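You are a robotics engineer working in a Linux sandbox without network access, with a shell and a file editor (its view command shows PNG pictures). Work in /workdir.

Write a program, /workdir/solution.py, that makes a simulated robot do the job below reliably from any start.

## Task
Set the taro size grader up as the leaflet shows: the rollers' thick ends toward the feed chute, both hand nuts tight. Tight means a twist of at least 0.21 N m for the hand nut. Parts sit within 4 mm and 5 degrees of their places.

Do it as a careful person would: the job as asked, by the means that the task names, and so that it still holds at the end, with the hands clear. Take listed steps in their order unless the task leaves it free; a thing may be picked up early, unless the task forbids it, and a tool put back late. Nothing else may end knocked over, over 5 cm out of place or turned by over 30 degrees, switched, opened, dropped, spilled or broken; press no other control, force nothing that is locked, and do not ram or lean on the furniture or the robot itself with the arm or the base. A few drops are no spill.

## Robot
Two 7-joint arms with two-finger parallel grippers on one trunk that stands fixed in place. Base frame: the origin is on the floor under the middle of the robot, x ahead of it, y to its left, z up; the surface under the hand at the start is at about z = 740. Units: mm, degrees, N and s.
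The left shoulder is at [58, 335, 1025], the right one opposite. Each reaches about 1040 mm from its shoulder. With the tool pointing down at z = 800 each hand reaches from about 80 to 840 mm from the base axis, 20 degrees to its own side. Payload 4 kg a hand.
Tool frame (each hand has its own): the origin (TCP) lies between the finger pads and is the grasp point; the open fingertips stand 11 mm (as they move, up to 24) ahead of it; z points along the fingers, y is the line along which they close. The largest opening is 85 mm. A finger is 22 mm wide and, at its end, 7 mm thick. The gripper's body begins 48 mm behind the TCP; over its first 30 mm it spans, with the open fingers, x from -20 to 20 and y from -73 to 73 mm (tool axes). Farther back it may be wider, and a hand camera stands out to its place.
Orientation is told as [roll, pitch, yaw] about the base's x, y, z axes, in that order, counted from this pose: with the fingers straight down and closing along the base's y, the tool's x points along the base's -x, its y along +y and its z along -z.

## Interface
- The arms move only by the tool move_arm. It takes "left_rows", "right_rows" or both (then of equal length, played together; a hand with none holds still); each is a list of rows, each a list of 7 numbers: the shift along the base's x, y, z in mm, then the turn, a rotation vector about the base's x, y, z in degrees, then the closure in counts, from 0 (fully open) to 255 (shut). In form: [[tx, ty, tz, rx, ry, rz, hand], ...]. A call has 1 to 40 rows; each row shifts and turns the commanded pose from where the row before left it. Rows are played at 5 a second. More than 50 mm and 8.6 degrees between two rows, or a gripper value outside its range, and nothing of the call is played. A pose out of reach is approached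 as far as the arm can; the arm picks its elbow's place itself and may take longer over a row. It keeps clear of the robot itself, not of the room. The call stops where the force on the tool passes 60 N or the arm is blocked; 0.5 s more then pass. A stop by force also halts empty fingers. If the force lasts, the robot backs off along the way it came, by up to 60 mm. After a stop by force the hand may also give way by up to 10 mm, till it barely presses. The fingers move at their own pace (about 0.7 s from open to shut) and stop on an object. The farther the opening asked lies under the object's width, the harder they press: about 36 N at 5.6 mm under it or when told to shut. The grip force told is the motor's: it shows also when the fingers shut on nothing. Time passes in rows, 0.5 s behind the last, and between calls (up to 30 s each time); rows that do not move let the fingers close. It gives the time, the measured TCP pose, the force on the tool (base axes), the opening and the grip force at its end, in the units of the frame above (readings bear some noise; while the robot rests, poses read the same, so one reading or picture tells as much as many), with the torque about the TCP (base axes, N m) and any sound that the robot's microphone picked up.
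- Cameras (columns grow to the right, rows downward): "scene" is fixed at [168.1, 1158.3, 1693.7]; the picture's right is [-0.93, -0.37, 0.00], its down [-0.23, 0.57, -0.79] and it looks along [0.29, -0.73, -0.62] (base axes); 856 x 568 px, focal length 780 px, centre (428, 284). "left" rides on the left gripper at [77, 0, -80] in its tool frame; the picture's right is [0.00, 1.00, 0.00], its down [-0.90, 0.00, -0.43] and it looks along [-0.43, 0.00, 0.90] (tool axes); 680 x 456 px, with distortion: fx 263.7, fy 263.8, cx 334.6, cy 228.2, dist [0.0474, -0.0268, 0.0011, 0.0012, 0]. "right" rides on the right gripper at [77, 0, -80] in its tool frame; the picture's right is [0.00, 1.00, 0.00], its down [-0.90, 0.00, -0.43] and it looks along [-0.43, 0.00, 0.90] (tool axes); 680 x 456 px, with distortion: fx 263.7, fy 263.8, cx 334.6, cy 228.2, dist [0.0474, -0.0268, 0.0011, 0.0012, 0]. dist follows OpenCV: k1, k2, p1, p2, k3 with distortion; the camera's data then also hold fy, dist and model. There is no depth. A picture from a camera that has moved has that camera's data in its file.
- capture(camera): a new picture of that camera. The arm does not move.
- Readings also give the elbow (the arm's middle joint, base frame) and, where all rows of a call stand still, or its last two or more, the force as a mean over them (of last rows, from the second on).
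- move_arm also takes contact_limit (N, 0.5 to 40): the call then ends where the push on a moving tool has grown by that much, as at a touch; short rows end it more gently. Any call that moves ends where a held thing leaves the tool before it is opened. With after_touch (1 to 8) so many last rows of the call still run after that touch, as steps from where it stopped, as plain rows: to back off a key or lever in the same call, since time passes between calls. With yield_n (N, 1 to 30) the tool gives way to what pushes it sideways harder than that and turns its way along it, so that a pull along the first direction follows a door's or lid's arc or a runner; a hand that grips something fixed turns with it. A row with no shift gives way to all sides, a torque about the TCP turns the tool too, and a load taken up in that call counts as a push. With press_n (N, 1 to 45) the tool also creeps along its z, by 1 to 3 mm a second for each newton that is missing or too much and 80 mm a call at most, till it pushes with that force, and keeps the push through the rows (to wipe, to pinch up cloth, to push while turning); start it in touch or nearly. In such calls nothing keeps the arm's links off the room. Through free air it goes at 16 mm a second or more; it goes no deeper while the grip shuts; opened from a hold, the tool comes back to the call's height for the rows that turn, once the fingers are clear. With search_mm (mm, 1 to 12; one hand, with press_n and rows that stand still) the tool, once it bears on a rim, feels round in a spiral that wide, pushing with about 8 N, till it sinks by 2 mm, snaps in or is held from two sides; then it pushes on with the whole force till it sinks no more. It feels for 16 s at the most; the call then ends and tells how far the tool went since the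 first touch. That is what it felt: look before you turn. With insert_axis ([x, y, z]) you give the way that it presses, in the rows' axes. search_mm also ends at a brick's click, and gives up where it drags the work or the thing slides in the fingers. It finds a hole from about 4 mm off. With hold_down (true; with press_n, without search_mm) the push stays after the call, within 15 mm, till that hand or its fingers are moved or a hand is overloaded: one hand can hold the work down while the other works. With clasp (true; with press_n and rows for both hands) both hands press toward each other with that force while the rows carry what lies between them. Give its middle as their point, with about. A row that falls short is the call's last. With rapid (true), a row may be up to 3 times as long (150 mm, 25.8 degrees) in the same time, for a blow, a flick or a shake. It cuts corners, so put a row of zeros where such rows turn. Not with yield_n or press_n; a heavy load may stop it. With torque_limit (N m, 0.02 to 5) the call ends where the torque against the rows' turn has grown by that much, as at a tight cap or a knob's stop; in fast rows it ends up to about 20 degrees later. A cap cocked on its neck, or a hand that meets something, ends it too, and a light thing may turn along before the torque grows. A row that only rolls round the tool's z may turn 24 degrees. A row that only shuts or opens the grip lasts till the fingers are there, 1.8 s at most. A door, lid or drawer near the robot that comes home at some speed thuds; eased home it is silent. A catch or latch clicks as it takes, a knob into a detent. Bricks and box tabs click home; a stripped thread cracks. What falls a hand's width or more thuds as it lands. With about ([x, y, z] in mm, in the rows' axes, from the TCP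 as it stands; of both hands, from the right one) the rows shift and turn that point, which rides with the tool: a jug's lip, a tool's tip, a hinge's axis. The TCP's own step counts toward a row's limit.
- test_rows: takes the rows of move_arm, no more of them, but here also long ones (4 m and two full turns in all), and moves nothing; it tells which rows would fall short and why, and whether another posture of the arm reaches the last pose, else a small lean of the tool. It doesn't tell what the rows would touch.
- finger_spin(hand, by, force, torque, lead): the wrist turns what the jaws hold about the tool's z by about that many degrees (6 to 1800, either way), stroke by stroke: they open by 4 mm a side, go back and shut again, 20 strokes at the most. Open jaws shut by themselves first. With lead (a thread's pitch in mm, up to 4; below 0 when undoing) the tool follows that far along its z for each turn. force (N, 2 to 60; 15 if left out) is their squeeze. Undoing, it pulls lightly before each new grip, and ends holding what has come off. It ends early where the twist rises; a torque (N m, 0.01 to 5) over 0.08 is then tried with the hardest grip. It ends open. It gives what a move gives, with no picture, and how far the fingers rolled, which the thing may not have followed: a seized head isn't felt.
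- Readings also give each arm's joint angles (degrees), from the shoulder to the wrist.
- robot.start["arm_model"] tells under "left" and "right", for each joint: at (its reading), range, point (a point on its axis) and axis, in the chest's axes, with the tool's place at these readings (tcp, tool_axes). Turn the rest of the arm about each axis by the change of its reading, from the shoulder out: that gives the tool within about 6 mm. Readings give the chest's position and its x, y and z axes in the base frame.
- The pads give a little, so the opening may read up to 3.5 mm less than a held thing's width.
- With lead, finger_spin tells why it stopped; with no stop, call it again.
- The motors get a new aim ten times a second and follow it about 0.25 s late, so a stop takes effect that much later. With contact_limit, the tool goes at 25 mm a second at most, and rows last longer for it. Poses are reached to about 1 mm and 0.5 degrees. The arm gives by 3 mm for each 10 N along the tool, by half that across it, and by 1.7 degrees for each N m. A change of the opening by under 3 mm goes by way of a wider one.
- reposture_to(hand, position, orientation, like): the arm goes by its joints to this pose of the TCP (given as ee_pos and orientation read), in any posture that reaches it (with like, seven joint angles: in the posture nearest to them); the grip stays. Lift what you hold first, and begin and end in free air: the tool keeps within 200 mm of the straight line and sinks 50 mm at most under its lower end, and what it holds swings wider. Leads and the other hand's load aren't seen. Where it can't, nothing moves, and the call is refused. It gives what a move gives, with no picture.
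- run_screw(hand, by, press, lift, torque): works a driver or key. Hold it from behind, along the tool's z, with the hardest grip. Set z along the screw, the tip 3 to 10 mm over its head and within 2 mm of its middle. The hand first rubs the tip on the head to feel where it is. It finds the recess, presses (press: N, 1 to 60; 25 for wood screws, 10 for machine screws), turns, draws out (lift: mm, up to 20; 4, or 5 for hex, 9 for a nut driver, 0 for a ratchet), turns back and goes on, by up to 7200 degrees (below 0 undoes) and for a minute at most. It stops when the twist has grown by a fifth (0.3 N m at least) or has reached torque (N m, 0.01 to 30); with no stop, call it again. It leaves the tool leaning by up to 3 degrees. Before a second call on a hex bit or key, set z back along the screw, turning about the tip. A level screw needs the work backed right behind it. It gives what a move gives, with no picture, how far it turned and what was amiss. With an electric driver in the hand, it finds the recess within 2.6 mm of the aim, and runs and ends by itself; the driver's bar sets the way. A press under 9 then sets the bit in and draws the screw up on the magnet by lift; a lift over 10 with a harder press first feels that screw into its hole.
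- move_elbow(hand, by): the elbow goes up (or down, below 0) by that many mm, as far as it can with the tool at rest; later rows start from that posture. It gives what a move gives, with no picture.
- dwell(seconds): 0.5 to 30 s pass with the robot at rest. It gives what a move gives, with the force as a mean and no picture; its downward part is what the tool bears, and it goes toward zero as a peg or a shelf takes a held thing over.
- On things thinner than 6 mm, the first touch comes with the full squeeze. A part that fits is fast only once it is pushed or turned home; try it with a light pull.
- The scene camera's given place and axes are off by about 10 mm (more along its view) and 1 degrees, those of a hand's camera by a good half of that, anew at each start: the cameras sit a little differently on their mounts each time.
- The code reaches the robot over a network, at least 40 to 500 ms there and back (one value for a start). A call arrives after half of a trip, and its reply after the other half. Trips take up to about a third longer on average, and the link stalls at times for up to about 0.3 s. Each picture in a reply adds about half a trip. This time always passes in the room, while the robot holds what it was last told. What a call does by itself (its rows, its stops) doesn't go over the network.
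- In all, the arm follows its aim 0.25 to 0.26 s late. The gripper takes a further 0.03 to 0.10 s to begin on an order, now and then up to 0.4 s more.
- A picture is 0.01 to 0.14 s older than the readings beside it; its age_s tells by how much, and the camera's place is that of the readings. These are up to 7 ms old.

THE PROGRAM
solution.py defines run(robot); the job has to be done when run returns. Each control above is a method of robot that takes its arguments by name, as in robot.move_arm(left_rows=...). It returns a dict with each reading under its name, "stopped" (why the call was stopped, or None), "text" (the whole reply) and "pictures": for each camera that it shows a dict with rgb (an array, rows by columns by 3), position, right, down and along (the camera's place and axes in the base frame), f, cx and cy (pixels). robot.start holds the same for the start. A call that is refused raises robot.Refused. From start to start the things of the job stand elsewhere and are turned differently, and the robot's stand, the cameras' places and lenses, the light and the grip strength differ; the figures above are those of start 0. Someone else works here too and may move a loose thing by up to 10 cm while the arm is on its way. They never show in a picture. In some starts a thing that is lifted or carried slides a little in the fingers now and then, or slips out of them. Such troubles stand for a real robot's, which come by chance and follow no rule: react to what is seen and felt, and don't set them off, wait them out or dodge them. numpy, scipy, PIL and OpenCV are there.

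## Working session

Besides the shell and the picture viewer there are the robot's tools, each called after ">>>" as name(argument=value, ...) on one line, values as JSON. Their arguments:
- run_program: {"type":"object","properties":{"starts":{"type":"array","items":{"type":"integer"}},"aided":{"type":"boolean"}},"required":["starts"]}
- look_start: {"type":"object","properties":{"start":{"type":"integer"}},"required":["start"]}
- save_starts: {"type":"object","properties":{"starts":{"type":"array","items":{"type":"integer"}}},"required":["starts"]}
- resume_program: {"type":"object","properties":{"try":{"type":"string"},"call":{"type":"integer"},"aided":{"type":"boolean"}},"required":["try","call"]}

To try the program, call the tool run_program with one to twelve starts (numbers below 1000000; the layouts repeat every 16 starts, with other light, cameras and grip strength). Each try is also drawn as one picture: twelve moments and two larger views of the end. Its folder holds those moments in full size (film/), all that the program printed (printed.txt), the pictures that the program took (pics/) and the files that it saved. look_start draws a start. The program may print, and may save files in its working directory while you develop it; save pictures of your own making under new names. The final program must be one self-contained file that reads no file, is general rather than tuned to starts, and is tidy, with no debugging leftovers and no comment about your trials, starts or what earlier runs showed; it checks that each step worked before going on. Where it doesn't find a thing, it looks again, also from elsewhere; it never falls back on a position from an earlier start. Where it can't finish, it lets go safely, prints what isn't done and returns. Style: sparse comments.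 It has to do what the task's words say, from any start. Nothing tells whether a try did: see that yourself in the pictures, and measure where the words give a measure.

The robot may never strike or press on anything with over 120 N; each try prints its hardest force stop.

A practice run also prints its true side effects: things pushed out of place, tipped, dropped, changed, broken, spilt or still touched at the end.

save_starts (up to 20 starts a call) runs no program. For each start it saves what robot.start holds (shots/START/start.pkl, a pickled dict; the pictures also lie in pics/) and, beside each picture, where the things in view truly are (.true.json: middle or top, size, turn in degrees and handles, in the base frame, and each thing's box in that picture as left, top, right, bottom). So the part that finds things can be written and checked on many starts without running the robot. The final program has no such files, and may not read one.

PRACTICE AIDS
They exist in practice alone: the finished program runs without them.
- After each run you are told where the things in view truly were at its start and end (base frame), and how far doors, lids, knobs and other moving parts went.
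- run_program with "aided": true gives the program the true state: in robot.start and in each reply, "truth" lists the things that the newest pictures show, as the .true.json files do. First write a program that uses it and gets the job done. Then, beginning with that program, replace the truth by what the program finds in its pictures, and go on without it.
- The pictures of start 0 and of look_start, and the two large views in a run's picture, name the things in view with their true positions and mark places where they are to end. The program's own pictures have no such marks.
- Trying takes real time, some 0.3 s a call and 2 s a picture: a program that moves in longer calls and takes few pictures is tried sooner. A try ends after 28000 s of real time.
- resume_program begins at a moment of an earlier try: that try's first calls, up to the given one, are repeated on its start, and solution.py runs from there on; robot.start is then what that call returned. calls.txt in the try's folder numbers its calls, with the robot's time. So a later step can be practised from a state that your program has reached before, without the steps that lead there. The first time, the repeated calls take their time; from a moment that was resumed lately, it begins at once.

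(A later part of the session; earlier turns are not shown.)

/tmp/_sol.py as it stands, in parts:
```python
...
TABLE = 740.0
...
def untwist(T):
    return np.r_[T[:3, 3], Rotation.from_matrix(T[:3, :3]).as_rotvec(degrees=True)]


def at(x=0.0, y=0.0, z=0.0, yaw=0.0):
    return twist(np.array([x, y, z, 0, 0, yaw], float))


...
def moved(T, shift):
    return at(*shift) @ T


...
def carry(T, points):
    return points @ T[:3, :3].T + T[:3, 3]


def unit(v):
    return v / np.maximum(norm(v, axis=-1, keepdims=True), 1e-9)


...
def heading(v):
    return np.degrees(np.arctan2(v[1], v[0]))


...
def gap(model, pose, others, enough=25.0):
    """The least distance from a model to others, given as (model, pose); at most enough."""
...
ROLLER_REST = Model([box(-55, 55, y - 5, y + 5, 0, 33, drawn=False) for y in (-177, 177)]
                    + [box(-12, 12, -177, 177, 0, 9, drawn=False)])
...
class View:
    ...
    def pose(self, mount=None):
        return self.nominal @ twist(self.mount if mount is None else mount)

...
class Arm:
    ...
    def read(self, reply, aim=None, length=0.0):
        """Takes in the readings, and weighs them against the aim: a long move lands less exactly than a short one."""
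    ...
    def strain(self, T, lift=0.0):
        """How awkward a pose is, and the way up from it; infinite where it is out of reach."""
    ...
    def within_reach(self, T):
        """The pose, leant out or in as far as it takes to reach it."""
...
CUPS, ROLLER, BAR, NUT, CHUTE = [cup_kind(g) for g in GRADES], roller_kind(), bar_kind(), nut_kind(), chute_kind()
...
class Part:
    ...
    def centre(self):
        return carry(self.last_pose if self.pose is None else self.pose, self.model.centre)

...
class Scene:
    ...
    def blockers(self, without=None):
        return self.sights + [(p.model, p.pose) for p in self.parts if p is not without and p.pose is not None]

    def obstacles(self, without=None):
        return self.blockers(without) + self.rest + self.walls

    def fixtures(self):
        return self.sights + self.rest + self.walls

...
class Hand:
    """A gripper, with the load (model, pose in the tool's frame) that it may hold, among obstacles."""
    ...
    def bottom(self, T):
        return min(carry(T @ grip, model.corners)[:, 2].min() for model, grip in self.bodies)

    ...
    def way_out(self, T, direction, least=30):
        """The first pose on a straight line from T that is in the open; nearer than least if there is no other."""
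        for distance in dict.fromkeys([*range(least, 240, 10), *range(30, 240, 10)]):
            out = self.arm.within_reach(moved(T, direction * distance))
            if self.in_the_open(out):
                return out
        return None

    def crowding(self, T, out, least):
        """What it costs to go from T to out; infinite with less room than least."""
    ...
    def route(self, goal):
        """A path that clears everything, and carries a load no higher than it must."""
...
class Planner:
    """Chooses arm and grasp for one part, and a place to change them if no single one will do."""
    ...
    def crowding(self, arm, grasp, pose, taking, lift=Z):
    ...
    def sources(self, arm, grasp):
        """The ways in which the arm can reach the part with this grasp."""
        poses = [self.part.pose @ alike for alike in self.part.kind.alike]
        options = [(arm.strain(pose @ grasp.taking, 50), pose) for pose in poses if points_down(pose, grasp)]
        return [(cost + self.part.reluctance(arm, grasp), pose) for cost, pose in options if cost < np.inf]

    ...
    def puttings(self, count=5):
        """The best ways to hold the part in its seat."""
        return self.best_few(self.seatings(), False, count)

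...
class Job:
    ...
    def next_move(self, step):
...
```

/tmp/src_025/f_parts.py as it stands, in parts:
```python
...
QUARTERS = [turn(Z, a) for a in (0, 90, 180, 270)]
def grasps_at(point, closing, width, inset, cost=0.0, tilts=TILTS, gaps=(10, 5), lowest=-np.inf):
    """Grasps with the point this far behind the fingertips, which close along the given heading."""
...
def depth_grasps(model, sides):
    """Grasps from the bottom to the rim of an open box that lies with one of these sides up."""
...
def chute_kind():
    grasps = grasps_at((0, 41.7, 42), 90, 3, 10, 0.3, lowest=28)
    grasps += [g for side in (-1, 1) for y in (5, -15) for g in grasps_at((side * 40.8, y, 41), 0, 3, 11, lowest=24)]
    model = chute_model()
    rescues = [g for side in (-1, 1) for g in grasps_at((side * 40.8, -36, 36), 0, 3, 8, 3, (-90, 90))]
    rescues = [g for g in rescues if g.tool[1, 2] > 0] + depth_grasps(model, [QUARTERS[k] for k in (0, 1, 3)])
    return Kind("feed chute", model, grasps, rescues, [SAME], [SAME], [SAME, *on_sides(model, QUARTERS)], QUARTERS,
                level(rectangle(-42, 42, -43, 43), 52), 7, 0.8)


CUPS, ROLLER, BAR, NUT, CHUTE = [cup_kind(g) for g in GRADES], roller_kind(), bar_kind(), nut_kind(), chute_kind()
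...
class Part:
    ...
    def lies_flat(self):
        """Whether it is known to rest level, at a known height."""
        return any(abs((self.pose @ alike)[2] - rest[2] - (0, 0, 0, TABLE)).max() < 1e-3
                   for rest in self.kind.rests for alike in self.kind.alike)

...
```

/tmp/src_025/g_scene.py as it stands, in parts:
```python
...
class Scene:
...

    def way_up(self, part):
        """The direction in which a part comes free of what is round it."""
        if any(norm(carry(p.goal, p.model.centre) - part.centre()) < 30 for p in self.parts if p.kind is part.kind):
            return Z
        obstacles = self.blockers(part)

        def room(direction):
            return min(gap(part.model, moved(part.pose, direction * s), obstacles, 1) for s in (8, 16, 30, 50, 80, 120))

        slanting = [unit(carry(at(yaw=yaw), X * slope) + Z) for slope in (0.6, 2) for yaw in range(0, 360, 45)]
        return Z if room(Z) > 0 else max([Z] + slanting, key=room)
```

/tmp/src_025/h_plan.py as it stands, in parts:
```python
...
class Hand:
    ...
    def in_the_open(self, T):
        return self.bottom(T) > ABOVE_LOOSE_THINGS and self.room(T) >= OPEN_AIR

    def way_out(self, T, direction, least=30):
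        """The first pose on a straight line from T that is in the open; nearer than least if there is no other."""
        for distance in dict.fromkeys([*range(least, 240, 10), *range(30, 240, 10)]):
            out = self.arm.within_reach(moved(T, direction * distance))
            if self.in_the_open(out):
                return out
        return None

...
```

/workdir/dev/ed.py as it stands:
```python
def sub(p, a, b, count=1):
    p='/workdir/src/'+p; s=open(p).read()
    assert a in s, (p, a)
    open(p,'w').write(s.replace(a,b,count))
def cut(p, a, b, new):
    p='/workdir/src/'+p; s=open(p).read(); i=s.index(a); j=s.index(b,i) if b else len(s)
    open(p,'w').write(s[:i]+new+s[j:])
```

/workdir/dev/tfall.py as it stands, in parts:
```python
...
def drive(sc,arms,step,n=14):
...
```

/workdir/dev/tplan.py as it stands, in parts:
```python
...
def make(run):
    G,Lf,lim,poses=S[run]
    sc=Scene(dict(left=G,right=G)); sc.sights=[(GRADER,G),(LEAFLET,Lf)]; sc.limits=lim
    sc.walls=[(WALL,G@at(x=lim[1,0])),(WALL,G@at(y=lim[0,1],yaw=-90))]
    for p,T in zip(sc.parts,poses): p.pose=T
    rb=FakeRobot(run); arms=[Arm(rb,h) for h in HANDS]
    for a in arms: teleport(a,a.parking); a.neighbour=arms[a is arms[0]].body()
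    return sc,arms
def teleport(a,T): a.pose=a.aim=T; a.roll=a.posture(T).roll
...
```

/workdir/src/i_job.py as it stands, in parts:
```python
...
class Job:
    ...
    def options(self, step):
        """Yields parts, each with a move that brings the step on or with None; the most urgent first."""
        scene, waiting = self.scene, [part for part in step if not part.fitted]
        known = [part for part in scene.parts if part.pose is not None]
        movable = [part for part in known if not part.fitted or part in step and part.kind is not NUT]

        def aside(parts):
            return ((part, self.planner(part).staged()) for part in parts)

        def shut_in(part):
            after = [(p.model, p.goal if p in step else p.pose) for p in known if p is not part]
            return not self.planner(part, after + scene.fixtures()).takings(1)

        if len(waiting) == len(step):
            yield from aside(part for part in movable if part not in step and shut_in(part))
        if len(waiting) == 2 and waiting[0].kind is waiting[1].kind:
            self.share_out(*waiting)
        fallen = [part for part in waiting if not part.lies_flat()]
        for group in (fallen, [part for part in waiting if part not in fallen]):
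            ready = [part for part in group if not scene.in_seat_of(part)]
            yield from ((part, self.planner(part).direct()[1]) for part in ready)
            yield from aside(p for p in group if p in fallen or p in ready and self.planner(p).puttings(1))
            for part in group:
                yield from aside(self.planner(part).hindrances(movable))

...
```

```bash
cd /workdir && cat dev/tplan.py | head -70; cat > dev/twall.py <<'E'
# offline: parts against the side wall
import time,sys
exec(open('dev/tfall.py').read().split("if __name__=='__main__':\n  dice")[0])
seed=int(sys.argv[1]); dice=np.random.default_rng(seed)
for run in list(S)[seed%4::4]:
    for case in range(6):
        sc,arms=make(run); r=[p.pose for p in sc.parts if p.kind is ROLLER]; sc.rest=[(ROLLER_REST, at(*sum(r)[:2, 3] / 2, TABLE, heading(r[0][:, 0])))]
        step=sc.steps[0]; part=min(step,key=lambda p:p.pose[1,3]+dice.normal()*40)
        for p in step:
            if p is not part and dice.random()<.6: p.pose=p.goal; p.fitted=True
        want=[-4,0,3,8,15,30][case]
        for _ in range(200):
            T=at(part.pose[0,3]+dice.normal()*70,0,TABLE,dice.uniform(0,360))
            T=moved(T,Y*(sc.walls[1][1][1,3]+want-carry(T,part.model.corners)[:,1].min()))
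            if gap(part.model,T,sc.blockers(part),5)>2: part.pose=T; break
        t=time.time(); c=part.centre().round(); out=drive(sc,arms,step)
        print(run.split('start')[1],want,part.kind.name,c,' '.join(out),'cpu %.0f'%(time.time()-t),flush=True)
E
nproc; for k in 0 1 2 3; do OMP_NUM_THREADS=1 timeout 500 python3 dev/twall.py $k > /tmp/w$k.txt 2>&1 & done; wait; cat /tmp/w?.txt
```

```text
import time,sys
exec(open('dev/lib.py').read())
S=pickle.load(open(os.environ.get('SC','/tmp/scenes.pkl'),'rb'))
def make(run):
    G,Lf,lim,poses=S[run]
    sc=Scene(dict(left=G,right=G)); sc.sights=[(GRADER,G),(LEAFLET,Lf)]; sc.limits=lim
    sc.walls=[(WALL,G@at(x=lim[1,0])),(WALL,G@at(y=lim[0,1],yaw=-90))]
    for p,T in zip(sc.parts,poses): p.pose=T
    rb=FakeRobot(run); arms=[Arm(rb,h) for h in HANDS]
    for a in arms: teleport(a,a.parking); a.neighbour=arms[a is arms[0]].body()
    return sc,arms
def teleport(a,T): a.pose=a.aim=T; a.roll=a.posture(T).roll
def fmt(T):
    y,l=yaw_and_lean(T); return '(%d,%d,%d y%d l%d,%d)'%(*T[:3,3],y,*l)
def simulate(sc,part,move):
    a,g=move.arm,move.grasp; tool=move.source@g.taking; t3=move.target@g.tool
    try:
        e=Hand(a,sc.obstacles(),g.opening); back=e.way_out(tool,-tool[:3,2]); r1=e.route(back)
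        l=Hand(a,sc.obstacles(part),g.width,load=(part.model,inv(g.tool))); teleport(a,l.way_out(tool,Planner(sc,[a],part).up))
        up=l.way_out(t3,Z); r2=l.route(up); part.pose=move.target
        o=Hand(a,sc.obstacles(),let_go_opening(g)).way_out(t3,-t3[:3,2]); teleport(a,t3@at(z=-45) if o is None else o)
        b=[l.bottom(T)-TABLE for T in r2]
        return 'routes %d/%d z %d mean %d up %d'%(len(r1),len(r2),max(b),np.mean(b),up[2,3]-t3[2,3])
    except Setback as e: part.pose=move.target; return 'ROUTE FAIL '+str(e)
if __name__=='__main__':
  for run in S:
    if len(sys.argv)>1 and run.split('start')[1] not in sys.argv[1:]: continue
    sc,arms=make(run); print(run)
    for part in sc.parts:
        for _ in range(3):
            t=time.time(); pl=Planner(sc,arms,part); cost,move=pl.direct(); seat=move is not None; t1=time.time()-t
            if not seat: cost,move=0,pl.staged()
            t2=time.time()-t
            if move is None: print('  ',part.kind.name,'NO PLAN',part.pose[:3,3]); part.pose=part.goal; break
            msg=simulate(sc,part,move)
            print('  ',part.kind.name.split()[-1],move.arm.hand,'seat' if seat else 'STAGE','%.1f'%cost,fmt(move.source@move.grasp.tool),'->',fmt(move.target@move.grasp.tool),move.grasp.opening,msg,'cpu %.1f %.1f %.1f'%(t1,t2,time.time()-t),flush=True)
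            if seat: break
2
10 -4 orange cup [ 877. -588.  768.] redRw2 yelRw2 greRw2 NOPLAN cpu 104
10 0 orange cup [ 773. -585.  768.] yelRw2 NOPLAN cpu 74
10 3 yellow cup [ 535. -593.  768.] redRw2 oraRw2 greRw2 NOPLAN cpu 224
10 8 orange cup [ 826. -561.  768.] greRw2 NOPLAN cpu 47
10 15 orange cup [ 866. -556.  768.] oraR*[0]w2 oraRw2 DONE cpu 22
14 -4 yellow cup [ 493. -484.  768.] greRw2 NOPLAN cpu 91
14 0 yellow cup [ 455. -470.  768.] redRw2 NOPLAN cpu 65
14 3 yellow cup [ 320. -479.  768.] oraRw2 greRw2 NOPLAN cpu 80
14 8 yellow cup [ 498. -475.  768.] hanL*[0]w31 redRw2 oraRw2 greRw2 NOPLAN cpu 222
14 15 orange cup [ 629. -477.  768.] redRw2 oraRw2 DONE cpu 22
15 -4 orange cup [ 747. -574.  768.] redRw2 yelRw2 NOPLAN cpu 99
15 0 yellow cup [ 585. -566.  768.] redRw2 greRw2 NOPLAN cpu 127
15 3 orange cup [ 748. -582.  768.] redRw2 yelRw2 NOPLAN cpu 119
17 -4 orange cup [ 689. -478.  768.] NOPLAN cpu 60
17 0 yellow cup [ 562. -468.  768.] oraRw2 greRw2 NOPLAN cpu 110
17 3 orange cup [ 743. -485.  768.] greRw2 NOPLAN cpu 84
17 8 orange cup [ 711. -461.  768.] redRw2 yelRw2 NOPLAN cpu 135
17 15 yellow cup [ 453. -460.  768.] redRw2 oraRw2 yelRw2 greRw2 DONE cpu 53
17 30 yellow cup [ 569. -439.  768.] yelRw2 greRw2 DONE cpu 13
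```

```bash
cd /workdir && python3 - <<'E'
exec(open('/workdir/dev/ed.py').read())
sub('g_scene.py','''        slanting = [unit(carry(at(yaw=yaw), X * slope) + Z) for slope in (0.6, 2) for yaw in range(0, 360, 45)]
        return Z if room(Z) > 0 else max([Z] + slanting, key=room)''','''        away = sum(-T[:3, 0] for wall, T in self.walls if gap(part.model, part.pose, [(wall, T)], 50) < 50)
        slanting = [unit(carry(at(yaw=yaw), X * slope) + Z) for slope in (0.6, 2) for yaw in range(0, 360, 45)]
        usual, slanting = unit(Z + 0.4 * away), [direction for direction in slanting if np.sum(direction * away) >= 0]
        return usual if room(usual) > 0 else max([usual] + slanting, key=room)''')
E
for k in 0 1; do OMP_NUM_THREADS=1 timeout 560 python3 dev/twall.py $k > /tmp/w$k.txt 2>&1 & done; wait; cat /tmp/w[01].txt
```

```text
10 -4 orange cup [ 877. -588.  768.] redRw2 oraRw2 yelRw2 greRw2 DONE cpu 46
10 0 orange cup [ 773. -585.  768.] oraRw2 yelRw2 DONE cpu 10
10 3 yellow cup [ 535. -593.  768.] redRw2 oraRw2 yelRw2 greRw2 DONE cpu 43
10 8 orange cup [ 826. -561.  768.] oraRw2 greRw2 DONE cpu 8
10 15 orange cup [ 866. -556.  768.] oraR*[0]w2 oraRw2 DONE cpu 9
10 30 orange cup [ 811. -551.  768.] redRw2 oraRw2 yelRw2 DONE cpu 10
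2 -4 yellow cup [ 398. -478.  768.] yelRw2 DONE cpu 4
2 0 yellow cup [ 484. -477.  768.] redRw2 yelRw2 DONE cpu 9
2 3 orange cup [ 902. -485.  768.] redRw2 greRw2 NOPLAN cpu 19
2 8 yellow cup [ 427. -479.  768.] redRw2 yelRw2 greRw2 DONE cpu 14
2 15 yellow cup [ 439. -476.  768.] oraRw2 yelRw2 greRw2 DONE cpu 17
2 30 yellow cup [ 430. -444.  768.] yelRw2 greRw2 DONE cpu 10
14 -4 yellow cup [ 493. -484.  768.] yelRw2 greRw2 DONE cpu 10
14 0 yellow cup [ 455. -470.  768.] redRw2 yelRw2 DONE cpu 13
14 3 yellow cup [ 320. -479.  768.] oraRw2 yelRw2 greRw2 DONE cpu 16
14 8 yellow cup [ 498. -475.  768.] hanL*[0]w31 redRw2 oraRw2 yelRw2 greRw2 DONE cpu 66
14 15 orange cup [ 629. -477.  768.] redRw2 oraRw2 DONE cpu 7
14 30 yellow cup [ 504. -436.  768.] redRw2 oraRw2 yelRw2 DONE cpu 11
3 -4 orange cup [ 786. -473.  768.] oraRw2 DONE cpu 4
3 0 orange cup [ 853. -469.  768.] redRw2 oraRw2 yelRw2 DONE cpu 11
3 3 orange cup [ 736. -471.  768.] redRw2 oraRw2 yelRw2 greRw2 DONE cpu 40
3 8 orange cup [ 798. -458.  768.] redRw2 oraRw2 DONE cpu 11
3 15 orange cup [ 769. -455.  768.] oraRw2 greRw2 DONE cpu 10
3 30 orange cup [ 706. -463.  768.] redRw2 oraRw2 DONE cpu 11
```

```bash
cd /workdir && ls /tmp/*.pkl dev/; grep -l 'scenes' dev/*.py; sed -n 1,40p $(grep -l 'pickle.dump' dev/*.py | xargs grep -l scenes | head -1)
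```

```text
/tmp/cal.pkl
/tmp/cal2.pkl
/tmp/held.pkl
/tmp/m1.pkl
/tmp/m2.pkl
/tmp/s46.pkl
/tmp/scenes.pkl

dev/:
ba.py
base.py
bh.sh
bheld.py
build.sh
ctx.sh
drop.py
dropcups.py
dropnut.py
ed.py
elb.py
final.py
held.py
j.py
jstat.py
last.py
lib.py
meas.py
mkheld.py
mkscenes.py
mont.py
panel.py
pmeas.py
rec.py
run1.py
t.sh
tfall.py
tjob.py
tmeas.py
tn0.py
tn1.py
tn2.py
tn3.py
tn4.py
tn5.py
tnut.py
tplan.py
tr.sh
tre.py
twall.py
v.py
x1.py
x2.py
x3.py
xun.py
dev/mkscenes.py
dev/tplan.py
# scenes from the survey pictures of runs, with the present vision code
import sys
exec(open('dev/lib.py').read())
def trace(*a): pass
out={}
for run in sys.argv[2:]:
    G,M=run_state(run); L=load_log(run); vs=[]; last=None
    for name,kw,r in L:
        if name!='capture': last=r
        elif kw['camera']!='scene': h=kw['camera']; vs.append(View(with_rgb(r['pictures'][h]),M[h],last[h+'_grip_width']))
        if len(vs)==16: break
    sc=Scene(dict(left=G,right=G)); sc.find_surroundings(vs); sc.search(vs)
    print(run,untwist(sc.sights[1][1]),[p.kind.name for p in sc.missing()],flush=True)
    out[run]=(G,sc.sights[1][1],sc.limits,[p.pose for p in sc.parts])
pickle.dump(out,open(sys.argv[1],'wb'))
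```

```bash
cd /workdir && R=$(for s in 48 49 50 52 53 59 60 61 62 63; do echo runs/019_start$s; done; for s in 67 70 71 72 73 74; do ls -d runs/02[04]_start$s; done); echo $R; A=$(echo $R | cut -d' ' -f1-8); B=$(echo $R | cut -d' ' -f9-16); (OMP_NUM_THREADS=1 python3 dev/mkscenes.py /tmp/sA.pkl $A > /tmp/sA.txt 2>&1 &  OMP_NUM_THREADS=1 python3 dev/mkscenes.py /tmp/sB.pkl $B > /tmp/sB.txt 2>&1; wait); cat /tmp/sA.txt /tmp/sB.txt
```

```text
runs/019_start48 runs/019_start49 runs/019_start50 runs/019_start52 runs/019_start53 runs/019_start59 runs/019_start60 runs/019_start61 runs/019_start62 runs/019_start63 runs/020_start67 runs/024_start70 runs/024_start71 runs/024_start72 runs/024_start73 runs/024_start74
runs/019_start48 [819.79  54.88 740.    -0.     0.    -4.73] []
runs/019_start49 [819.99  88.42 740.    -0.     0.     0.65] []
runs/019_start50 [812.02  25.43 740.    -0.     0.    -2.31] []
runs/019_start52 [787.4  128.64 740.    -0.     0.    -0.16] []
runs/019_start53 [800.52  94.86 740.    -0.     0.    -3.72] []
runs/019_start59 [802.06 -51.49 740.     0.     0.    -5.67] []
runs/019_start60 [812.8  -23.13 740.    -0.     0.     6.22] []
runs/019_start61 [820.96  45.66 740.    -0.     0.    -1.54] []
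runs/019_start62 [833.41  66.51 740.    -0.     0.     0.05] []
runs/019_start63 [786.11 -28.92 740.    -0.     0.     0.27] []
runs/020_start67 [807.64  -9.63 740.     0.     0.    -3.04] []
runs/024_start70 [796.92   0.34 740.    -0.     0.     4.37] []
runs/024_start71 [811.72 -97.25 740.    -0.     0.     6.19] []
runs/024_start72 [812.43  69.04 740.    -0.     0.    -6.03] []
runs/024_start73 [812.46  52.71 740.    -0.     0.     1.22] []
runs/024_start74 [818.85  65.96 740.    -0.     0.     3.48] []
```

```bash
cd /workdir && python3 -c "
import pickle
a=pickle.load(open('/tmp/sA.pkl','rb')); a.update(pickle.load(open('/tmp/sB.pkl','rb'))); pickle.dump(a,open('/tmp/s16.pkl','wb'))" && cat > dev/tmove.py <<'E'
# offline: a part shoved 100 mm, or until it meets something
import time,sys
exec(open('dev/tfall.py').read().split("if __name__=='__main__':\n  dice")[0])
def shoved(run,k,angle):
    sc,arms=make(run); r=[p.pose for p in sc.parts if p.kind is ROLLER]; sc.rest=[(ROLLER_REST, at(*sum(r)[:2, 3] / 2, TABLE, heading(r[0][:, 0])))]
    part=sc.parts[k]; n=[i for i,s in enumerate(sc.steps) if part in s][0]; step=sc.steps[n]
    for st in sc.steps[:n]:
        for p in st: p.pose=p.goal; p.fitted=True
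    for p in step:
        if p is not part: p.pose=p.goal; p.fitted=True
    d=carry(at(yaw=angle),X)
    if gap(part.model,part.pose,sc.obstacles(part),5)<0: return None
    for s in range(50):
        T=moved(part.pose,d*2)
        if gap(part.model,T,sc.obstacles(part),5)<0.3 or T[0,3]<215: break
        part.pose=T
    return sc,arms,part,step
if __name__=='__main__':
  seed=int(sys.argv[1])
  for run in list(S)[seed%2::2]:
    for k in (0,1,2,3,6,7,8,9,10):
      for angle in range(0,360,45):
        z=shoved(run,k,angle)
        if z is None: continue
        sc,arms,part,step=z
        g=gap(part.model,part.pose,sc.fixtures(),40); far=min(norm((part.centre()-a.shoulder)[:2]) for a in arms)
        if g>=25 and 300<far<800: continue
        t=time.time(); c=part.centre().round(); out=drive(sc,arms,step)
        print(run.split('start')[1],k,angle,part.kind.name,c,'gap %.0f far %.0f'%(g,far),' '.join(out),'cpu %.0f'%(time.time()-t),flush=True)
E
for k in 0 1; do SC=/tmp/s16.pkl OMP_NUM_THREADS=1 nohup python3 dev/tmove.py $k > /tmp/m$k.txt 2>&1 & done; sleep 570; wc -l /tmp/m[01].txt; grep -h 'NOPLAN\|FAIL\|Error' /tmp/m[01].txt
```

```text
  73 /tmp/m0.txt
  62 /tmp/m1.txt
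 135 total
50 9 0 hand nut [667. 338. 750.] gap 2 far 611 hanL*[0]w31 FAIL hanRw31 DONE cpu 28
53 1 270 orange cup [ 887. -495.  768.] gap 1 far 843 NOPLAN cpu 10
49 8 225 hand nut [801. 306. 750.] gap 3 far 743 NOPLAN cpu 9
49 8 270 hand nut [872. 308. 750.] gap 0 far 814 NOPLAN cpu 9
49 8 315 hand nut [938. 310. 750.] gap 1 far 880 NOPLAN cpu 10
59 3 45 green cup [ 872. -318.  768.] gap 10 far 815 NOPLAN cpu 12
```

```bash
sleep 575; wc -l /tmp/m[01].txt; tail -qn1 /tmp/m[01].txt
```

```text
  124 /tmp/m0.txt
  133 /tmp/m1.txt
  257 total
60 9 0 hand nut [591. 258. 750.] gap 2 far 536 hanL*[0]w31 hanRw31 DONE cpu 42
70 0 90 red cup [ 569. -198.  768.] gap 2 far 527 redRw2 DONE cpu 9
```

```bash
sleep 570; wc -l /tmp/m[01].txt; tail -qn1 /tmp/m[01].txt; pgrep -f tmove; grep -h 'NOPLAN\|FAIL\|Error' /tmp/m[01].txt
```

```text
  185 /tmp/m0.txt
  208 /tmp/m1.txt
  393 total
67 8 45 hand nut [946. 317. 749.] gap 40 far 890 hanL*[0]w31 hanLw31 DONE cpu 24
74 8 135 hand nut [327. 333. 750.] gap 40 far 264 hanLw31 DONE cpu 3
4557
4558
50 9 0 hand nut [667. 338. 750.] gap 2 far 611 hanL*[0]w31 FAIL hanRw31 DONE cpu 28
53 1 270 orange cup [ 887. -495.  768.] gap 1 far 843 NOPLAN cpu 10
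60 7 0 keeper bar [679. 369. 745.] gap 4 far 619 keeLw18 FAIL DONE cpu 18
60 7 225 keeper bar [600. 366. 745.] gap 2 far 540 keeLw18 FAIL DONE cpu 15
60 7 270 keeper bar [603. 365. 745.] gap 0 far 543 keeLw18 FAIL DONE cpu 13
60 7 315 keeper bar [606. 366. 745.] gap 2 far 546 keeLw18 FAIL DONE cpu 17
60 8 315 hand nut [ 482. -138.  749.] gap 6 far 467 NOPLAN cpu 23
60 9 315 hand nut [583. 203. 750.] gap 1 far 538 NOPLAN cpu 25
62 9 0 hand nut [789. 121. 750.] gap 0 far 760 NOPLAN cpu 12
62 9 45 hand nut [789. 121. 750.] gap 0 far 760 NOPLAN cpu 11
62 9 90 hand nut [789. 121. 750.] gap 0 far 760 NOPLAN cpu 11
62 9 135 hand nut [789. 121. 750.] gap 0 far 760 NOPLAN cpu 12
62 9 180 hand nut [789. 121. 750.] gap 0 far 760 NOPLAN cpu 13
62 9 225 hand nut [789. 121. 750.] gap 0 far 760 NOPLAN cpu 10
62 9 270 hand nut [789. 121. 750.] gap 0 far 760 NOPLAN cpu 11
62 9 315 hand nut [789. 121. 750.] gap 0 far 760 NOPLAN cpu 10
67 8 0 hand nut [975. 246. 749.] gap 39 far 923 NOPLAN cpu 14
49 8 225 hand nut [801. 306. 750.] gap 3 far 743 NOPLAN cpu 9
49 8 270 hand nut [872. 308. 750.] gap 0 far 814 NOPLAN cpu 9
49 8 315 hand nut [938. 310. 750.] gap 1 far 880 NOPLAN cpu 10
59 3 45 green cup [ 872. -318.  768.] gap 10 far 815 NOPLAN cpu 12
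61 7 225 keeper bar [627. 261. 745.] gap 1 far 571 keeL*[0]w18 FAIL keeRw18 DONE cpu 16
61 7 270 keeper bar [652. 260. 745.] gap 1 far 597 keeL*[0]w18 FAIL keeRw18 DONE cpu 17
61 7 315 keeper bar [678. 261. 745.] gap 1 far 622 keeL*[0]w18 FAIL keeRw18 DONE cpu 18
63 8 45 hand nut [469. 104. 750.] gap 4 far 469 NOPLAN cpu 19
63 10 225 feed chute [801. 260. 766.] gap 1 far 744 NOPLAN cpu 5
63 10 270 feed chute [831. 252. 766.] gap 0 far 775 NOPLAN cpu 2
63 10 315 feed chute [886. 235. 766.] gap 1 far 831 NOPLAN cpu 2
74 6 225 keeper bar [728. 306. 745.] gap 1 far 665 keeLw18 FAIL DONE cpu 10
```

```bash
cd /workdir; pgrep -f tmove; wc -l /tmp/m[01].txt; tail -qn1 /tmp/m[01].txt; grep -h 'NOPLAN\|FAIL\|Error' /tmp/m[01].txt | grep -v '^62 9' | tail -n 14; diff -r /tmp/src_025 src; cmp solution.py /tmp/final_025.py
```

```text
  254 /tmp/m0.txt
  215 /tmp/m1.txt
  469 total
73 10 270 feed chute [786. 370. 766.] gap 1 far 728 feeLw3 DONE cpu 4
74 9 315 hand nut [670. 237. 750.] gap 2 far 615 hanL*[0]w31 FAIL hanRw31 DONE cpu 37
49 8 270 hand nut [872. 308. 750.] gap 0 far 814 NOPLAN cpu 9
49 8 315 hand nut [938. 310. 750.] gap 1 far 880 NOPLAN cpu 10
59 3 45 green cup [ 872. -318.  768.] gap 10 far 815 NOPLAN cpu 12
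61 7 225 keeper bar [627. 261. 745.] gap 1 far 571 keeL*[0]w18 FAIL keeRw18 DONE cpu 16
61 7 270 keeper bar [652. 260. 745.] gap 1 far 597 keeL*[0]w18 FAIL keeRw18 DONE cpu 17
61 7 315 keeper bar [678. 261. 745.] gap 1 far 622 keeL*[0]w18 FAIL keeRw18 DONE cpu 18
63 8 45 hand nut [469. 104. 750.] gap 4 far 469 NOPLAN cpu 19
63 10 225 feed chute [801. 260. 766.] gap 1 far 744 NOPLAN cpu 5
63 10 270 feed chute [831. 252. 766.] gap 0 far 775 NOPLAN cpu 2
63 10 315 feed chute [886. 235. 766.] gap 1 far 831 NOPLAN cpu 2
74 6 225 keeper bar [728. 306. 745.] gap 1 far 665 keeLw18 FAIL DONE cpu 10
74 9 225 hand nut [635. 235. 750.] gap 0 far 580 hanL*[0]w31 FAIL hanRw31 DONE cpu 40
74 9 270 hand nut [653. 236. 750.] gap 1 far 598 hanL*[0]w31 FAIL hanRw31 DONE cpu 40
74 9 315 hand nut [670. 237. 750.] gap 2 far 615 hanL*[0]w31 FAIL hanRw31 DONE cpu 37
diff -r /tmp/src_025/g_scene.py src/g_scene.py
225a226
>         away = sum(-T[:3, 0] for wall, T in self.walls if gap(part.model, part.pose, [(wall, T)], 50) < 50)
227c228,229
<         return Z if room(Z) > 0 else max([Z] + slanting, key=room)
---
>         usual, slanting = unit(Z + 0.4 * away), [direction for direction in slanting if np.sum(direction * away) >= 0]
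>         return usual if room(usual) > 0 else max([usual] + slanting, key=room)
```

```bash
cd /workdir && cat > dev/tm2.py <<'E'
import sys
exec(open('dev/tmove.py').read().split("if __name__=='__main__':\n  seed")[0])
R={r.split('start')[1]:r for r in S}
def why(sc,arms,part):
    pl=Planner(sc,arms,part); print(' up',pl.up,'pose',untwist(part.pose)); import collections; cnt=collections.Counter(); bestroom=-99
    for arm in arms:
        for g in part.kind.grasps+part.kind.rescues:
            for c,pose in pl.sources(arm,g):
                tool=pose@g.taking
                empty=Hand(arm,pl.obstacles+[(part.model,pose)],g.opening); shut=Hand(arm,pl.obstacles,g.width); loaded=Hand(arm,pl.obstacles,g.width,load=(part.model,inv(g.tool)))
                if min(empty.bottom(tool),shut.bottom(tool))<=TABLE+.8: cnt['table']+=1; continue
                r=empty.room(tool); bestroom=max(bestroom,r)
                if r<part.finger_room: cnt['room']+=1; continue
                back,up=empty.way_out(tool,-tool[:3,2]),loaded.way_out(tool,pl.up)
                if back is None: cnt['back']+=1; continue
                if up is None: cnt['up']+=1; continue
                if arm.strain(up)==np.inf: cnt['strain']+=1; continue
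                if empty.crowding(tool,back,part.finger_room)==np.inf: cnt['backcrowd']+=1; continue
                if shut.crowding(moved(tool,4*pl.up),up,1)==np.inf: cnt['upcrowd']+=1; continue
                cnt['ok']+=1
    print(' ',dict(cnt),'best room %.1f'%bestroom,'puttings',len(pl.puttings(3)),flush=True)
if __name__=='__main__':
  for a in sys.argv[1:]:
    s,k,ang=a.split(','); sc,arms,part,step=shoved(R[s],int(k),int(ang)); print(a,part.kind.name,[ '%.0f'%gap(part.model,part.pose,[o],60) for o in sc.fixtures()]); why(sc,arms,part)
E
SC=/tmp/s16.pkl OMP_NUM_THREADS=1 python3 dev/tm2.py 53,1,270 59,3,45 49,8,225 49,8,270 49,8,315 60,8,315 60,9,315 63,8,45 63,10,225 63,10,270 63,10,315 67,8,0
```

```text
53,1,270 orange cup ['60', '60', '60', '60', '1']
 up [-0.    0.37  0.93] pose [ 887.46 -495.26  740.      0.      0.      1.19]
  {'room': 54, 'back': 24} best room 7.4 puttings 3
59,3,45 green cup ['37', '10', '60', '60', '60']
 up [0. 0. 1.] pose [ 872.28 -318.03  740.     -0.      0.     -5.58]
  {'room': 44, 'up': 32} best room 9.5 puttings 3
49,8,225 hand nut ['8', '3', '60', '60', '60']
 up [0. 0. 1.] pose [ 801.25  305.61  740.     -0.     -0.   -137.69]
  {'room': 1440, 'upcrowd': 24} best room 4.1 puttings 3
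49,8,270 hand nut ['60', '0', '60', '60', '60']
 up [0.51 0.   0.86] pose [ 871.96  308.33  740.     -0.     -0.   -137.69]
  {'room': 720} best room -1.2 puttings 3
49,8,315 hand nut ['60', '1', '60', '60', '60']
 up [0. 0. 1.] pose [ 938.43  309.86  740.     -0.     -0.   -137.69]
  {'room': 288} best room -0.2 puttings 3
60,8,315 hand nut ['60', '60', '6', '60', '60']
 up [0. 0. 1.] pose [ 482.13 -137.66  740.      0.     -0.    166.76]
  {'room': 7188} best room 1.5 puttings 3
60,9,315 hand nut ['11', '60', '1', '60', '60']
 up [0. 0. 1.] pose [ 582.64  202.66  740.      0.     -0.   -137.68]
  {'room': 5472} best room 0.4 puttings 3
63,8,45 hand nut ['60', '60', '4', '60', '60']
 up [0. 0. 1.] pose [ 469.08  104.14  740.     -0.     -0.   -137.69]
  {'room': 7464} best room 1.5 puttings 3
63,10,225 feed chute ['1', '22', '60', '60', '60']
 up [0. 0. 1.] pose [801.23 260.11 740.    -0.    -0.   165.14]
  {'room': 60} best room -1.3 puttings 3
63,10,270 feed chute ['0', '15', '60', '60', '60']
 up [0. 0. 1.] pose [830.93 251.81 740.    -0.    -0.   165.14]
  {'room': 6} best room -5.7 puttings 3
63,10,315 feed chute ['45', '1', '60', '60', '60']
 up [0. 0. 1.] pose [886.08 234.65 740.    -0.    -0.   165.14]
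  {'room': 6} best room -12.6 puttings 3
67,8,0 hand nut ['60', '39', '60', '39', '60']
 up [-0.37 -0.    0.93] pose [975.39 245.88 740.     0.     0.    27.82]
  {'backcrowd': 36, 'room': 108, 'upcrowd': 36} best room 8.2 puttings 3
```

```bash
cd /workdir && cat > dev/tm3.py <<'E'
import sys
exec(open('dev/tm2.py').read().split("if __name__=='__main__':\n  for a in")[0])
for a in sys.argv[1:]:
    s,k,ang=a.split(','); sc,arms,part,step=shoved(R[s],int(k),int(ang)); job=Job.__new__(Job); job.scene,job.arms=sc,arms
    p,move=job.next_move(step); arm,g=move.arm,move.grasp; tool=move.source@g.taking; up=Planner(sc,arms,p).up
    e=Hand(arm,sc.obstacles(),g.opening); back=e.way_out(tool,-tool[:3,2])
    l=Hand(arm,sc.obstacles(p),g.width,load=(p.model,inv(g.tool))); out=l.way_out(tool,up); over=l.way_out(move.target@g.tool,Z)
    print(a,'up',up,'tool',fmt(tool),'back',fmt(back),'out',fmt(out),'over',fmt(over))
    for name,h,st,goal in (('empty',e,arm.parking,back),('loaded',l,out,over)):
        teleport(arm,st)
        try: h.route(goal); print('  ',name,'ok')
        except Setback:
            print('  ',name,'FAIL; room above start',[round(h.room(moved(st,Z*z),30)) for z in range(0,200,15)],'above goal',[round(h.room(moved(goal,Z*z),30)) for z in range(0,200,15)])
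E
SC=/tmp/s16.pkl OMP_NUM_THREADS=1 python3 dev/tm3.py 50,9,0 60,7,0 60,7,270 61,7,270 74,6,225 74,9,270
```

```text
50,9,0 up [0. 0. 1.] tool (668,345,769 y-94 l-29,2) back (670,380,830 y-94 l-29,2) out (668,345,839 y-94 l-29,2) over (448,-3,839 y29 l14,-25)
   empty ok
   loaded FAIL; room above start [16, 12, 7, 1, 1, 6, 16, 30, 30, 30, 30, 30, 30, 30] above goal [30, 30, 30, 30, 30, 30, 30, 30, 30, 30, 30, 30, 30, 30]
60,7,0 up [0. 0. 1.] tool (609,400,767 y155 l-6,-13) back (593,407,835 y155 l-6,-13) out (609,400,837 y155 l-6,-13) over (618,-153,932 y-179 l0,-14)
   empty ok
   loaded FAIL; room above start [18, 28, 21, 6, 6, 6, 16, 30, 30, 30, 30, 30, 30, 30] above goal [19, 30, 30, 30, 30, 30, 30, 30, 30, 30, 30, 30, 30, 30]
60,7,270 up [0. 0. 1.] tool (533,396,767 y155 l-6,-13) back (517,403,835 y155 l-6,-13) out (533,396,837 y155 l-6,-13) over (618,-153,932 y-179 l0,-14)
   empty ok
   loaded FAIL; room above start [24, 24, 21, 6, -1, 1, 16, 30, 30, 30, 30, 30, 30, 30] above goal [19, 30, 30, 30, 30, 30, 30, 30, 30, 30, 30, 30, 30, 30]
61,7,270 up [0. 0. 1.] tool (586,285,765 y158 l0,0) back (586,285,835 y158 l0,0) out (586,285,835 y158 l0,0) over (455,0,835 y89 l0,0)
   empty ok
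   loaded FAIL; room above start [19, 19, 19, 6, -1, 1, 16, 30, 30, 30, 30, 30, 30, 30] above goal [30, 30, 30, 30, 30, 30, 30, 30, 30, 30, 30, 30, 30, 30]
74,6,225 up [0. 0. 1.] tool (735,375,765 y84 l0,0) back (735,375,835 y84 l0,0) out (735,375,835 y84 l0,0) over (624,103,931 y-179 l0,0)
   empty ok
   loaded FAIL; room above start [23, 23, 21, 6, -1, 1, 16, 30, 30, 30, 30, 30, 30, 30] above goal [19, 30, 30, 30, 30, 30, 30, 30, 30, 30, 30, 30, 30, 30]
74,9,270 up [0.51 0.   0.86] tool (653,243,769 y-92 l-29,1) back (655,278,830 y-92 l-29,1) out (694,243,838 y-92 l-29,1) over (552,-105,839 y0 l0,-30)
   empty ok
   loaded FAIL; room above start [15, 11, 6, -1, -1, 5, 15, 30, 30, 30, 30, 30, 30, 30] above goal [30, 30, 30, 30, 30, 30, 30, 30, 30, 30, 30, 30, 30, 30]
```

```bash
cd /workdir && python3 - <<'E'
exec(open('/workdir/dev/ed.py').read())
cut('g_scene.py','    def way_up(self, part):',None,'''    def way_up(self, part):
        """The direction in which a part comes free of what is round it; from the bench, with room to spare."""
        if any(norm(carry(p.goal, p.model.centre) - part.centre()) < 30 for p in self.parts if p.kind is part.kind):
            return Z
        obstacles, lifts = self.blockers(part), np.array([8, 16, 30, 50, 80, 110, 140])

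        def room(direction):
            gaps = np.array([gap(part.model, moved(part.pose, direction * s), obstacles, 15) for s in lifts])
            return min(gaps.min(), 1), min((gaps - part.lies_flat() * lifts / 10).min(), 1)

        from_walls = sum(-T[:3, 0] for wall, T in self.walls if gap(part.model, part.pose, [(wall, T)], 50) < 50)
        usual = unit(Z + 0.4 * from_walls)
        slanting = [unit(carry(at(yaw=yaw), X * slope) + Z) for slope in (0.3, 0.6, 2) for yaw in range(0, 360, 45)]
        slanting = [direction for direction in slanting if np.sum(direction * from_walls) >= 0]
        return usual if min(room(usual)) > 0 else max([usual] + slanting, key=room)
''')
sub('h_plan.py','''        """The first pose on a straight line from T that is in the open; nearer than least if there is no other."""
        for distance in dict.fromkeys([*range(least, 240, 10), *range(30, 240, 10)]):
            out = self.arm.within_reach(moved(T, direction * distance))
            if self.in_the_open(out):
                return out
''','''        """The first pose on a straight line from T that is in the open.

        If there is no other, it may be nearer than least, or a little toward the robot.
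        """
        distances = dict.fromkeys([*range(least, 240, 10), *range(30, 240, 10)])
        for drift, distance in itertools.product((0, 0.15), distances):
            out = self.arm.within_reach(moved(T, (direction - drift * unit(T[:3, 3] * (1, 1, 0))) * distance))
            if self.in_the_open(out):
                return out
''')
sub('f_parts.py','''    rescues = [g for g in rescues if g.tool[1, 2] > 0] + depth_grasps(model, [QUARTERS[k] for k in (0, 1, 3)])
''','''    rescues = [g for g in rescues if g.tool[1, 2] > 0] + depth_grasps(model, [QUARTERS[k] for k in (0, 1, 3)])
    for side in (-1, 1):
        rescues += grasps_at((side * 25, 41.7, 42), 90, 3, 10, 3, gaps=(5,), lowest=28)
        rescues += grasps_at((side * 40.8, -32, 41), 0, 3, 11, 3, gaps=(5,), lowest=24)
''')
E
cat > dev/tm4.py <<'E'
import sys
exec(open('dev/tm2.py').read().split("if __name__=='__main__':\n  for a in")[0])
for a in sys.argv[1:]:
    s,k,ang=a.split(','); sc,arms,part,step=shoved(R[s],int(k),int(ang)); t=time.time(); up=sc.way_up(part)
    for fr in (2,1.25,.6):
        part.finger_room=fr; out=drive(sc,arms,step)
        if out!=['NOPLAN']: break
    print(a,part.kind.name,up,fr,' '.join(out),'cpu %.0f'%(time.time()-t),flush=True)
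E
export SC=/tmp/s16.pkl OMP_NUM_THREADS=1
(timeout 560 python3 dev/tm4.py 53,1,270 59,3,45 49,8,225 49,8,270 60,8,315 60,9,315 63,8,45 67,8,0 > /tmp/a0.txt 2>&1 & timeout 560 python3 dev/tm4.py 63,10,225 63,10,270 63,10,315 50,9,0 60,7,0 60,7,270 61,7,270 74,6,225 74,9,270 > /tmp/a1.txt 2>&1; wait); cat /tmp/a0.txt /tmp/a1.txt
```

```text
53,1,270 orange cup [-0.    0.37  0.93] 2 oraR*[0]w2 oraRw2 DONE cpu 10
59,3,45 green cup [-0.2  -0.2   0.96] 2 greR*[0]w2 greRw2 DONE cpu 14
Traceback (most recent call last):
  File "/workdir/dev/tm4.py", line 6, in <module>
    part.finger_room=fr; out=drive(sc,arms,step)
                             ~~~~~^^^^^^^^^^^^^^
  File "<string>", line 9, in drive
  File "/tmp/_sol.py", line 2022, in next_move
    for part, move in self.options(step):
                      ~~~~~~~~~~~~^^^^^^
  File "/tmp/_sol.py", line 2013, in options
    fallen = [part for part in waiting if not part.lies_flat()]
                                              ~~~~~~~~~~~~~~^^
  File "/tmp/_sol.py", line 1126, in lies_flat
    return any(abs((self.pose @ alike)[2] - rest[2] - (0, 0, 0, TABLE)).max() < 1e-3
  File "/tmp/_sol.py", line 1126, in <genexpr>
    return any(abs((self.pose @ alike)[2] - rest[2] - (0, 0, 0, TABLE)).max() < 1e-3
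                    ~~~~~~~~~~^~~~~~~
ValueError: matmul: Input operand 0 does not have enough dimensions (has 0, gufunc core with signature (n?,k),(k,m?)->(n?,m?) requires 1)
63,10,225 feed chute [0.29 0.   0.96] 2 feeL*[0]w3 feeLw3 DONE cpu 8
Traceback (most recent call last):
  File "/workdir/dev/tm4.py", line 6, in <module>
    part.finger_room=fr; out=drive(sc,arms,step)
                             ~~~~~^^^^^^^^^^^^^^
  File "<string>", line 9, in drive
  File "/tmp/_sol.py", line 2022, in next_move
    for part, move in self.options(step):
                      ~~~~~~~~~~~~^^^^^^
  File "/tmp/_sol.py", line 2013, in options
    fallen = [part for part in waiting if not part.lies_flat()]
                                              ~~~~~~~~~~~~~~^^
  File "/tmp/_sol.py", line 1126, in lies_flat
    return any(abs((self.pose @ alike)[2] - rest[2] - (0, 0, 0, TABLE)).max() < 1e-3
  File "/tmp/_sol.py", line 1126, in <genexpr>
    return any(abs((self.pose @ alike)[2] - rest[2] - (0, 0, 0, TABLE)).max() < 1e-3
                    ~~~~~~~~~~^~~~~~~
ValueError: matmul: Input operand 0 does not have enough dimensions (has 0, gufunc core with signature (n?,k),(k,m?)->(n?,m?) requires 1)
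```

```bash
cd /workdir && sed -i 's/part.finger_room=fr; out=drive/part.pose=part.last_pose if part.pose is None else part.pose; part.finger_room=fr; out=drive/' dev/tm4.py
export SC=/tmp/s16.pkl OMP_NUM_THREADS=1
(timeout 560 python3 dev/tm4.py 49,8,225 49,8,270 60,8,315 60,9,315 63,8,45 67,8,0 > /tmp/a0.txt 2>&1 & timeout 560 python3 dev/tm4.py 63,10,270 63,10,315 50,9,0 60,7,0 60,7,270 61,7,270 74,6,225 74,9,270 > /tmp/a1.txt 2>&1; wait); cat /tmp/a0.txt /tmp/a1.txt
```

```text
49,8,225 hand nut [0. 0. 1.] 0.6 NOPLAN cpu 30
49,8,270 hand nut [0.2  0.2  0.96] 0.6 NOPLAN cpu 30
60,8,315 hand nut [0. 0. 1.] 1.25 hanLw31 DONE cpu 17
60,9,315 hand nut [0.   0.29 0.96] 0.6 NOPLAN cpu 39
63,8,45 hand nut [0. 0. 1.] 1.25 hanLw31 DONE cpu 13
67,8,0 hand nut [-0.37 -0.    0.93] 0.6 NOPLAN cpu 30
63,10,270 feed chute [0. 0. 1.] 0.6 NOPLAN cpu 5
63,10,315 feed chute [0.29 0.   0.96] 0.6 NOPLAN cpu 5
50,9,0 hand nut [0.2  0.2  0.96] 2 hanL*[0]w31 hanRw31 DONE cpu 30
60,7,0 keeper bar [-0.89  0.    0.45] 2 keeLw18 DONE cpu 5
60,7,270 keeper bar [0.2  0.2  0.96] 2 keeLw18 DONE cpu 11
61,7,270 keeper bar [0.2  0.2  0.96] 2 keeL*[0]w18 keeRw18 DONE cpu 16
74,6,225 keeper bar [0.2  0.2  0.96] 2 keeLw18 DONE cpu 8
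74,9,270 hand nut [0.2  0.2  0.96] 2 hanL*[0]w31 hanRw31 DONE cpu 31
```

```bash
cd /workdir && python3 - <<'E'
exec(open('/workdir/dev/ed.py').read())
sub('g_scene.py','''        obstacles, lifts = self.blockers(part), np.array([8, 16, 30, 50, 80, 110, 140])
''','''        obstacles = self.blockers(part) + self.rest * (part.kind is not ROLLER)
        lifts = np.array([8, 16, 30, 50, 80, 110, 135])
''')
sub('g_scene.py',"min((gaps - part.lies_flat() * lifts / 10).min(), 1)","min((gaps - part.lies_flat() * (lifts / 10 - 1)).min(), 1)")
E
export SC=/tmp/s16.pkl OMP_NUM_THREADS=1
cat > dev/tup.py <<'E'
exec(open('dev/tfall.py').read().split("if __name__=='__main__':\n  dice")[0])
for run in S:
    sc,arms=make(run); r=[p.pose for p in sc.parts if p.kind is ROLLER]; sc.rest=[(ROLLER_REST, at(*sum(r)[:2, 3] / 2, TABLE, heading(r[0][:, 0])))]
    t=time.time(); print(run[-2:],[(p.kind.name,u.round(2).tolist()) for p in sc.parts for u in [sc.way_up(p)] if u[2]<.999],'%.1f'%(time.time()-t))
E
(timeout 560 python3 dev/tm4.py 53,1,270 59,3,45 60,8,315 63,8,45 63,10,225 50,9,0 60,7,0 60,7,270 61,7,270 74,6,225 74,9,270 > /tmp/a0.txt 2>&1 & timeout 560 python3 dev/tup.py > /tmp/a1.txt 2>&1; wait); cat /tmp/a0.txt /tmp/a1.txt
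```

```text
53,1,270 orange cup [-0.    0.37  0.93] 2 oraR*[0]w2 oraRw2 DONE cpu 15
59,3,45 green cup [-0.2  -0.2   0.96] 2 greR*[0]w2 greRw2 DONE cpu 15
60,8,315 hand nut [0. 0. 1.] 1.25 hanLw31 DONE cpu 16
63,8,45 hand nut [0. 0. 1.] 1.25 hanLw31 DONE cpu 17
63,10,225 feed chute [0.29 0.   0.96] 2 feeL*[0]w3 feeLw3 DONE cpu 8
50,9,0 hand nut [0.2  0.2  0.96] 2 hanL*[0]w31 hanRw31 DONE cpu 29
60,7,0 keeper bar [-0.89  0.    0.45] 2 keeLw18 DONE cpu 4
60,7,270 keeper bar [0.2  0.2  0.96] 2 keeLw18 DONE cpu 12
61,7,270 keeper bar [0.2  0.2  0.96] 2 keeL*[0]w18 keeRw18 DONE cpu 21
74,6,225 keeper bar [0.2  0.2  0.96] 2 keeLw18 DONE cpu 13
74,9,270 hand nut [0.2  0.2  0.96] 2 hanL*[0]w31 hanRw31 DONE cpu 44
48 [('orange cup', [-0.0, 0.37, 0.93]), ('yellow cup', [-0.0, 0.37, 0.93]), ('feed chute', [0.2, 0.2, 0.96])] 0.5
49 [] 0.1
50 [] 0.1
52 [('orange cup', [-0.0, 0.37, 0.93]), ('feed chute', [0.2, 0.2, 0.96])] 0.5
53 [('yellow cup', [-0.0, 0.37, 0.93])] 0.1
59 [] 0.1
60 [('keeper bar', [0.2, 0.2, 0.96])] 0.3
61 [] 0.1
62 [('yellow cup', [-0.0, 0.37, 0.93])] 0.1
63 [('orange cup', [-0.0, 0.37, 0.93]), ('yellow cup', [-0.0, 0.37, 0.93])] 0.1
67 [('orange cup', [-0.0, 0.37, 0.93])] 0.1
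70 [('orange cup', [-0.0, 0.37, 0.93]), ('feed chute', [0.29, 0.0, 0.96])] 0.3
71 [('orange cup', [-0.0, 0.37, 0.93]), ('yellow cup', [-0.0, 0.37, 0.93])] 0.1
72 [('yellow cup', [-0.0, 0.37, 0.93])] 0.1
73 [('green cup', [-0.2, -0.2, 0.96])] 0.4
74 [] 0.1
```

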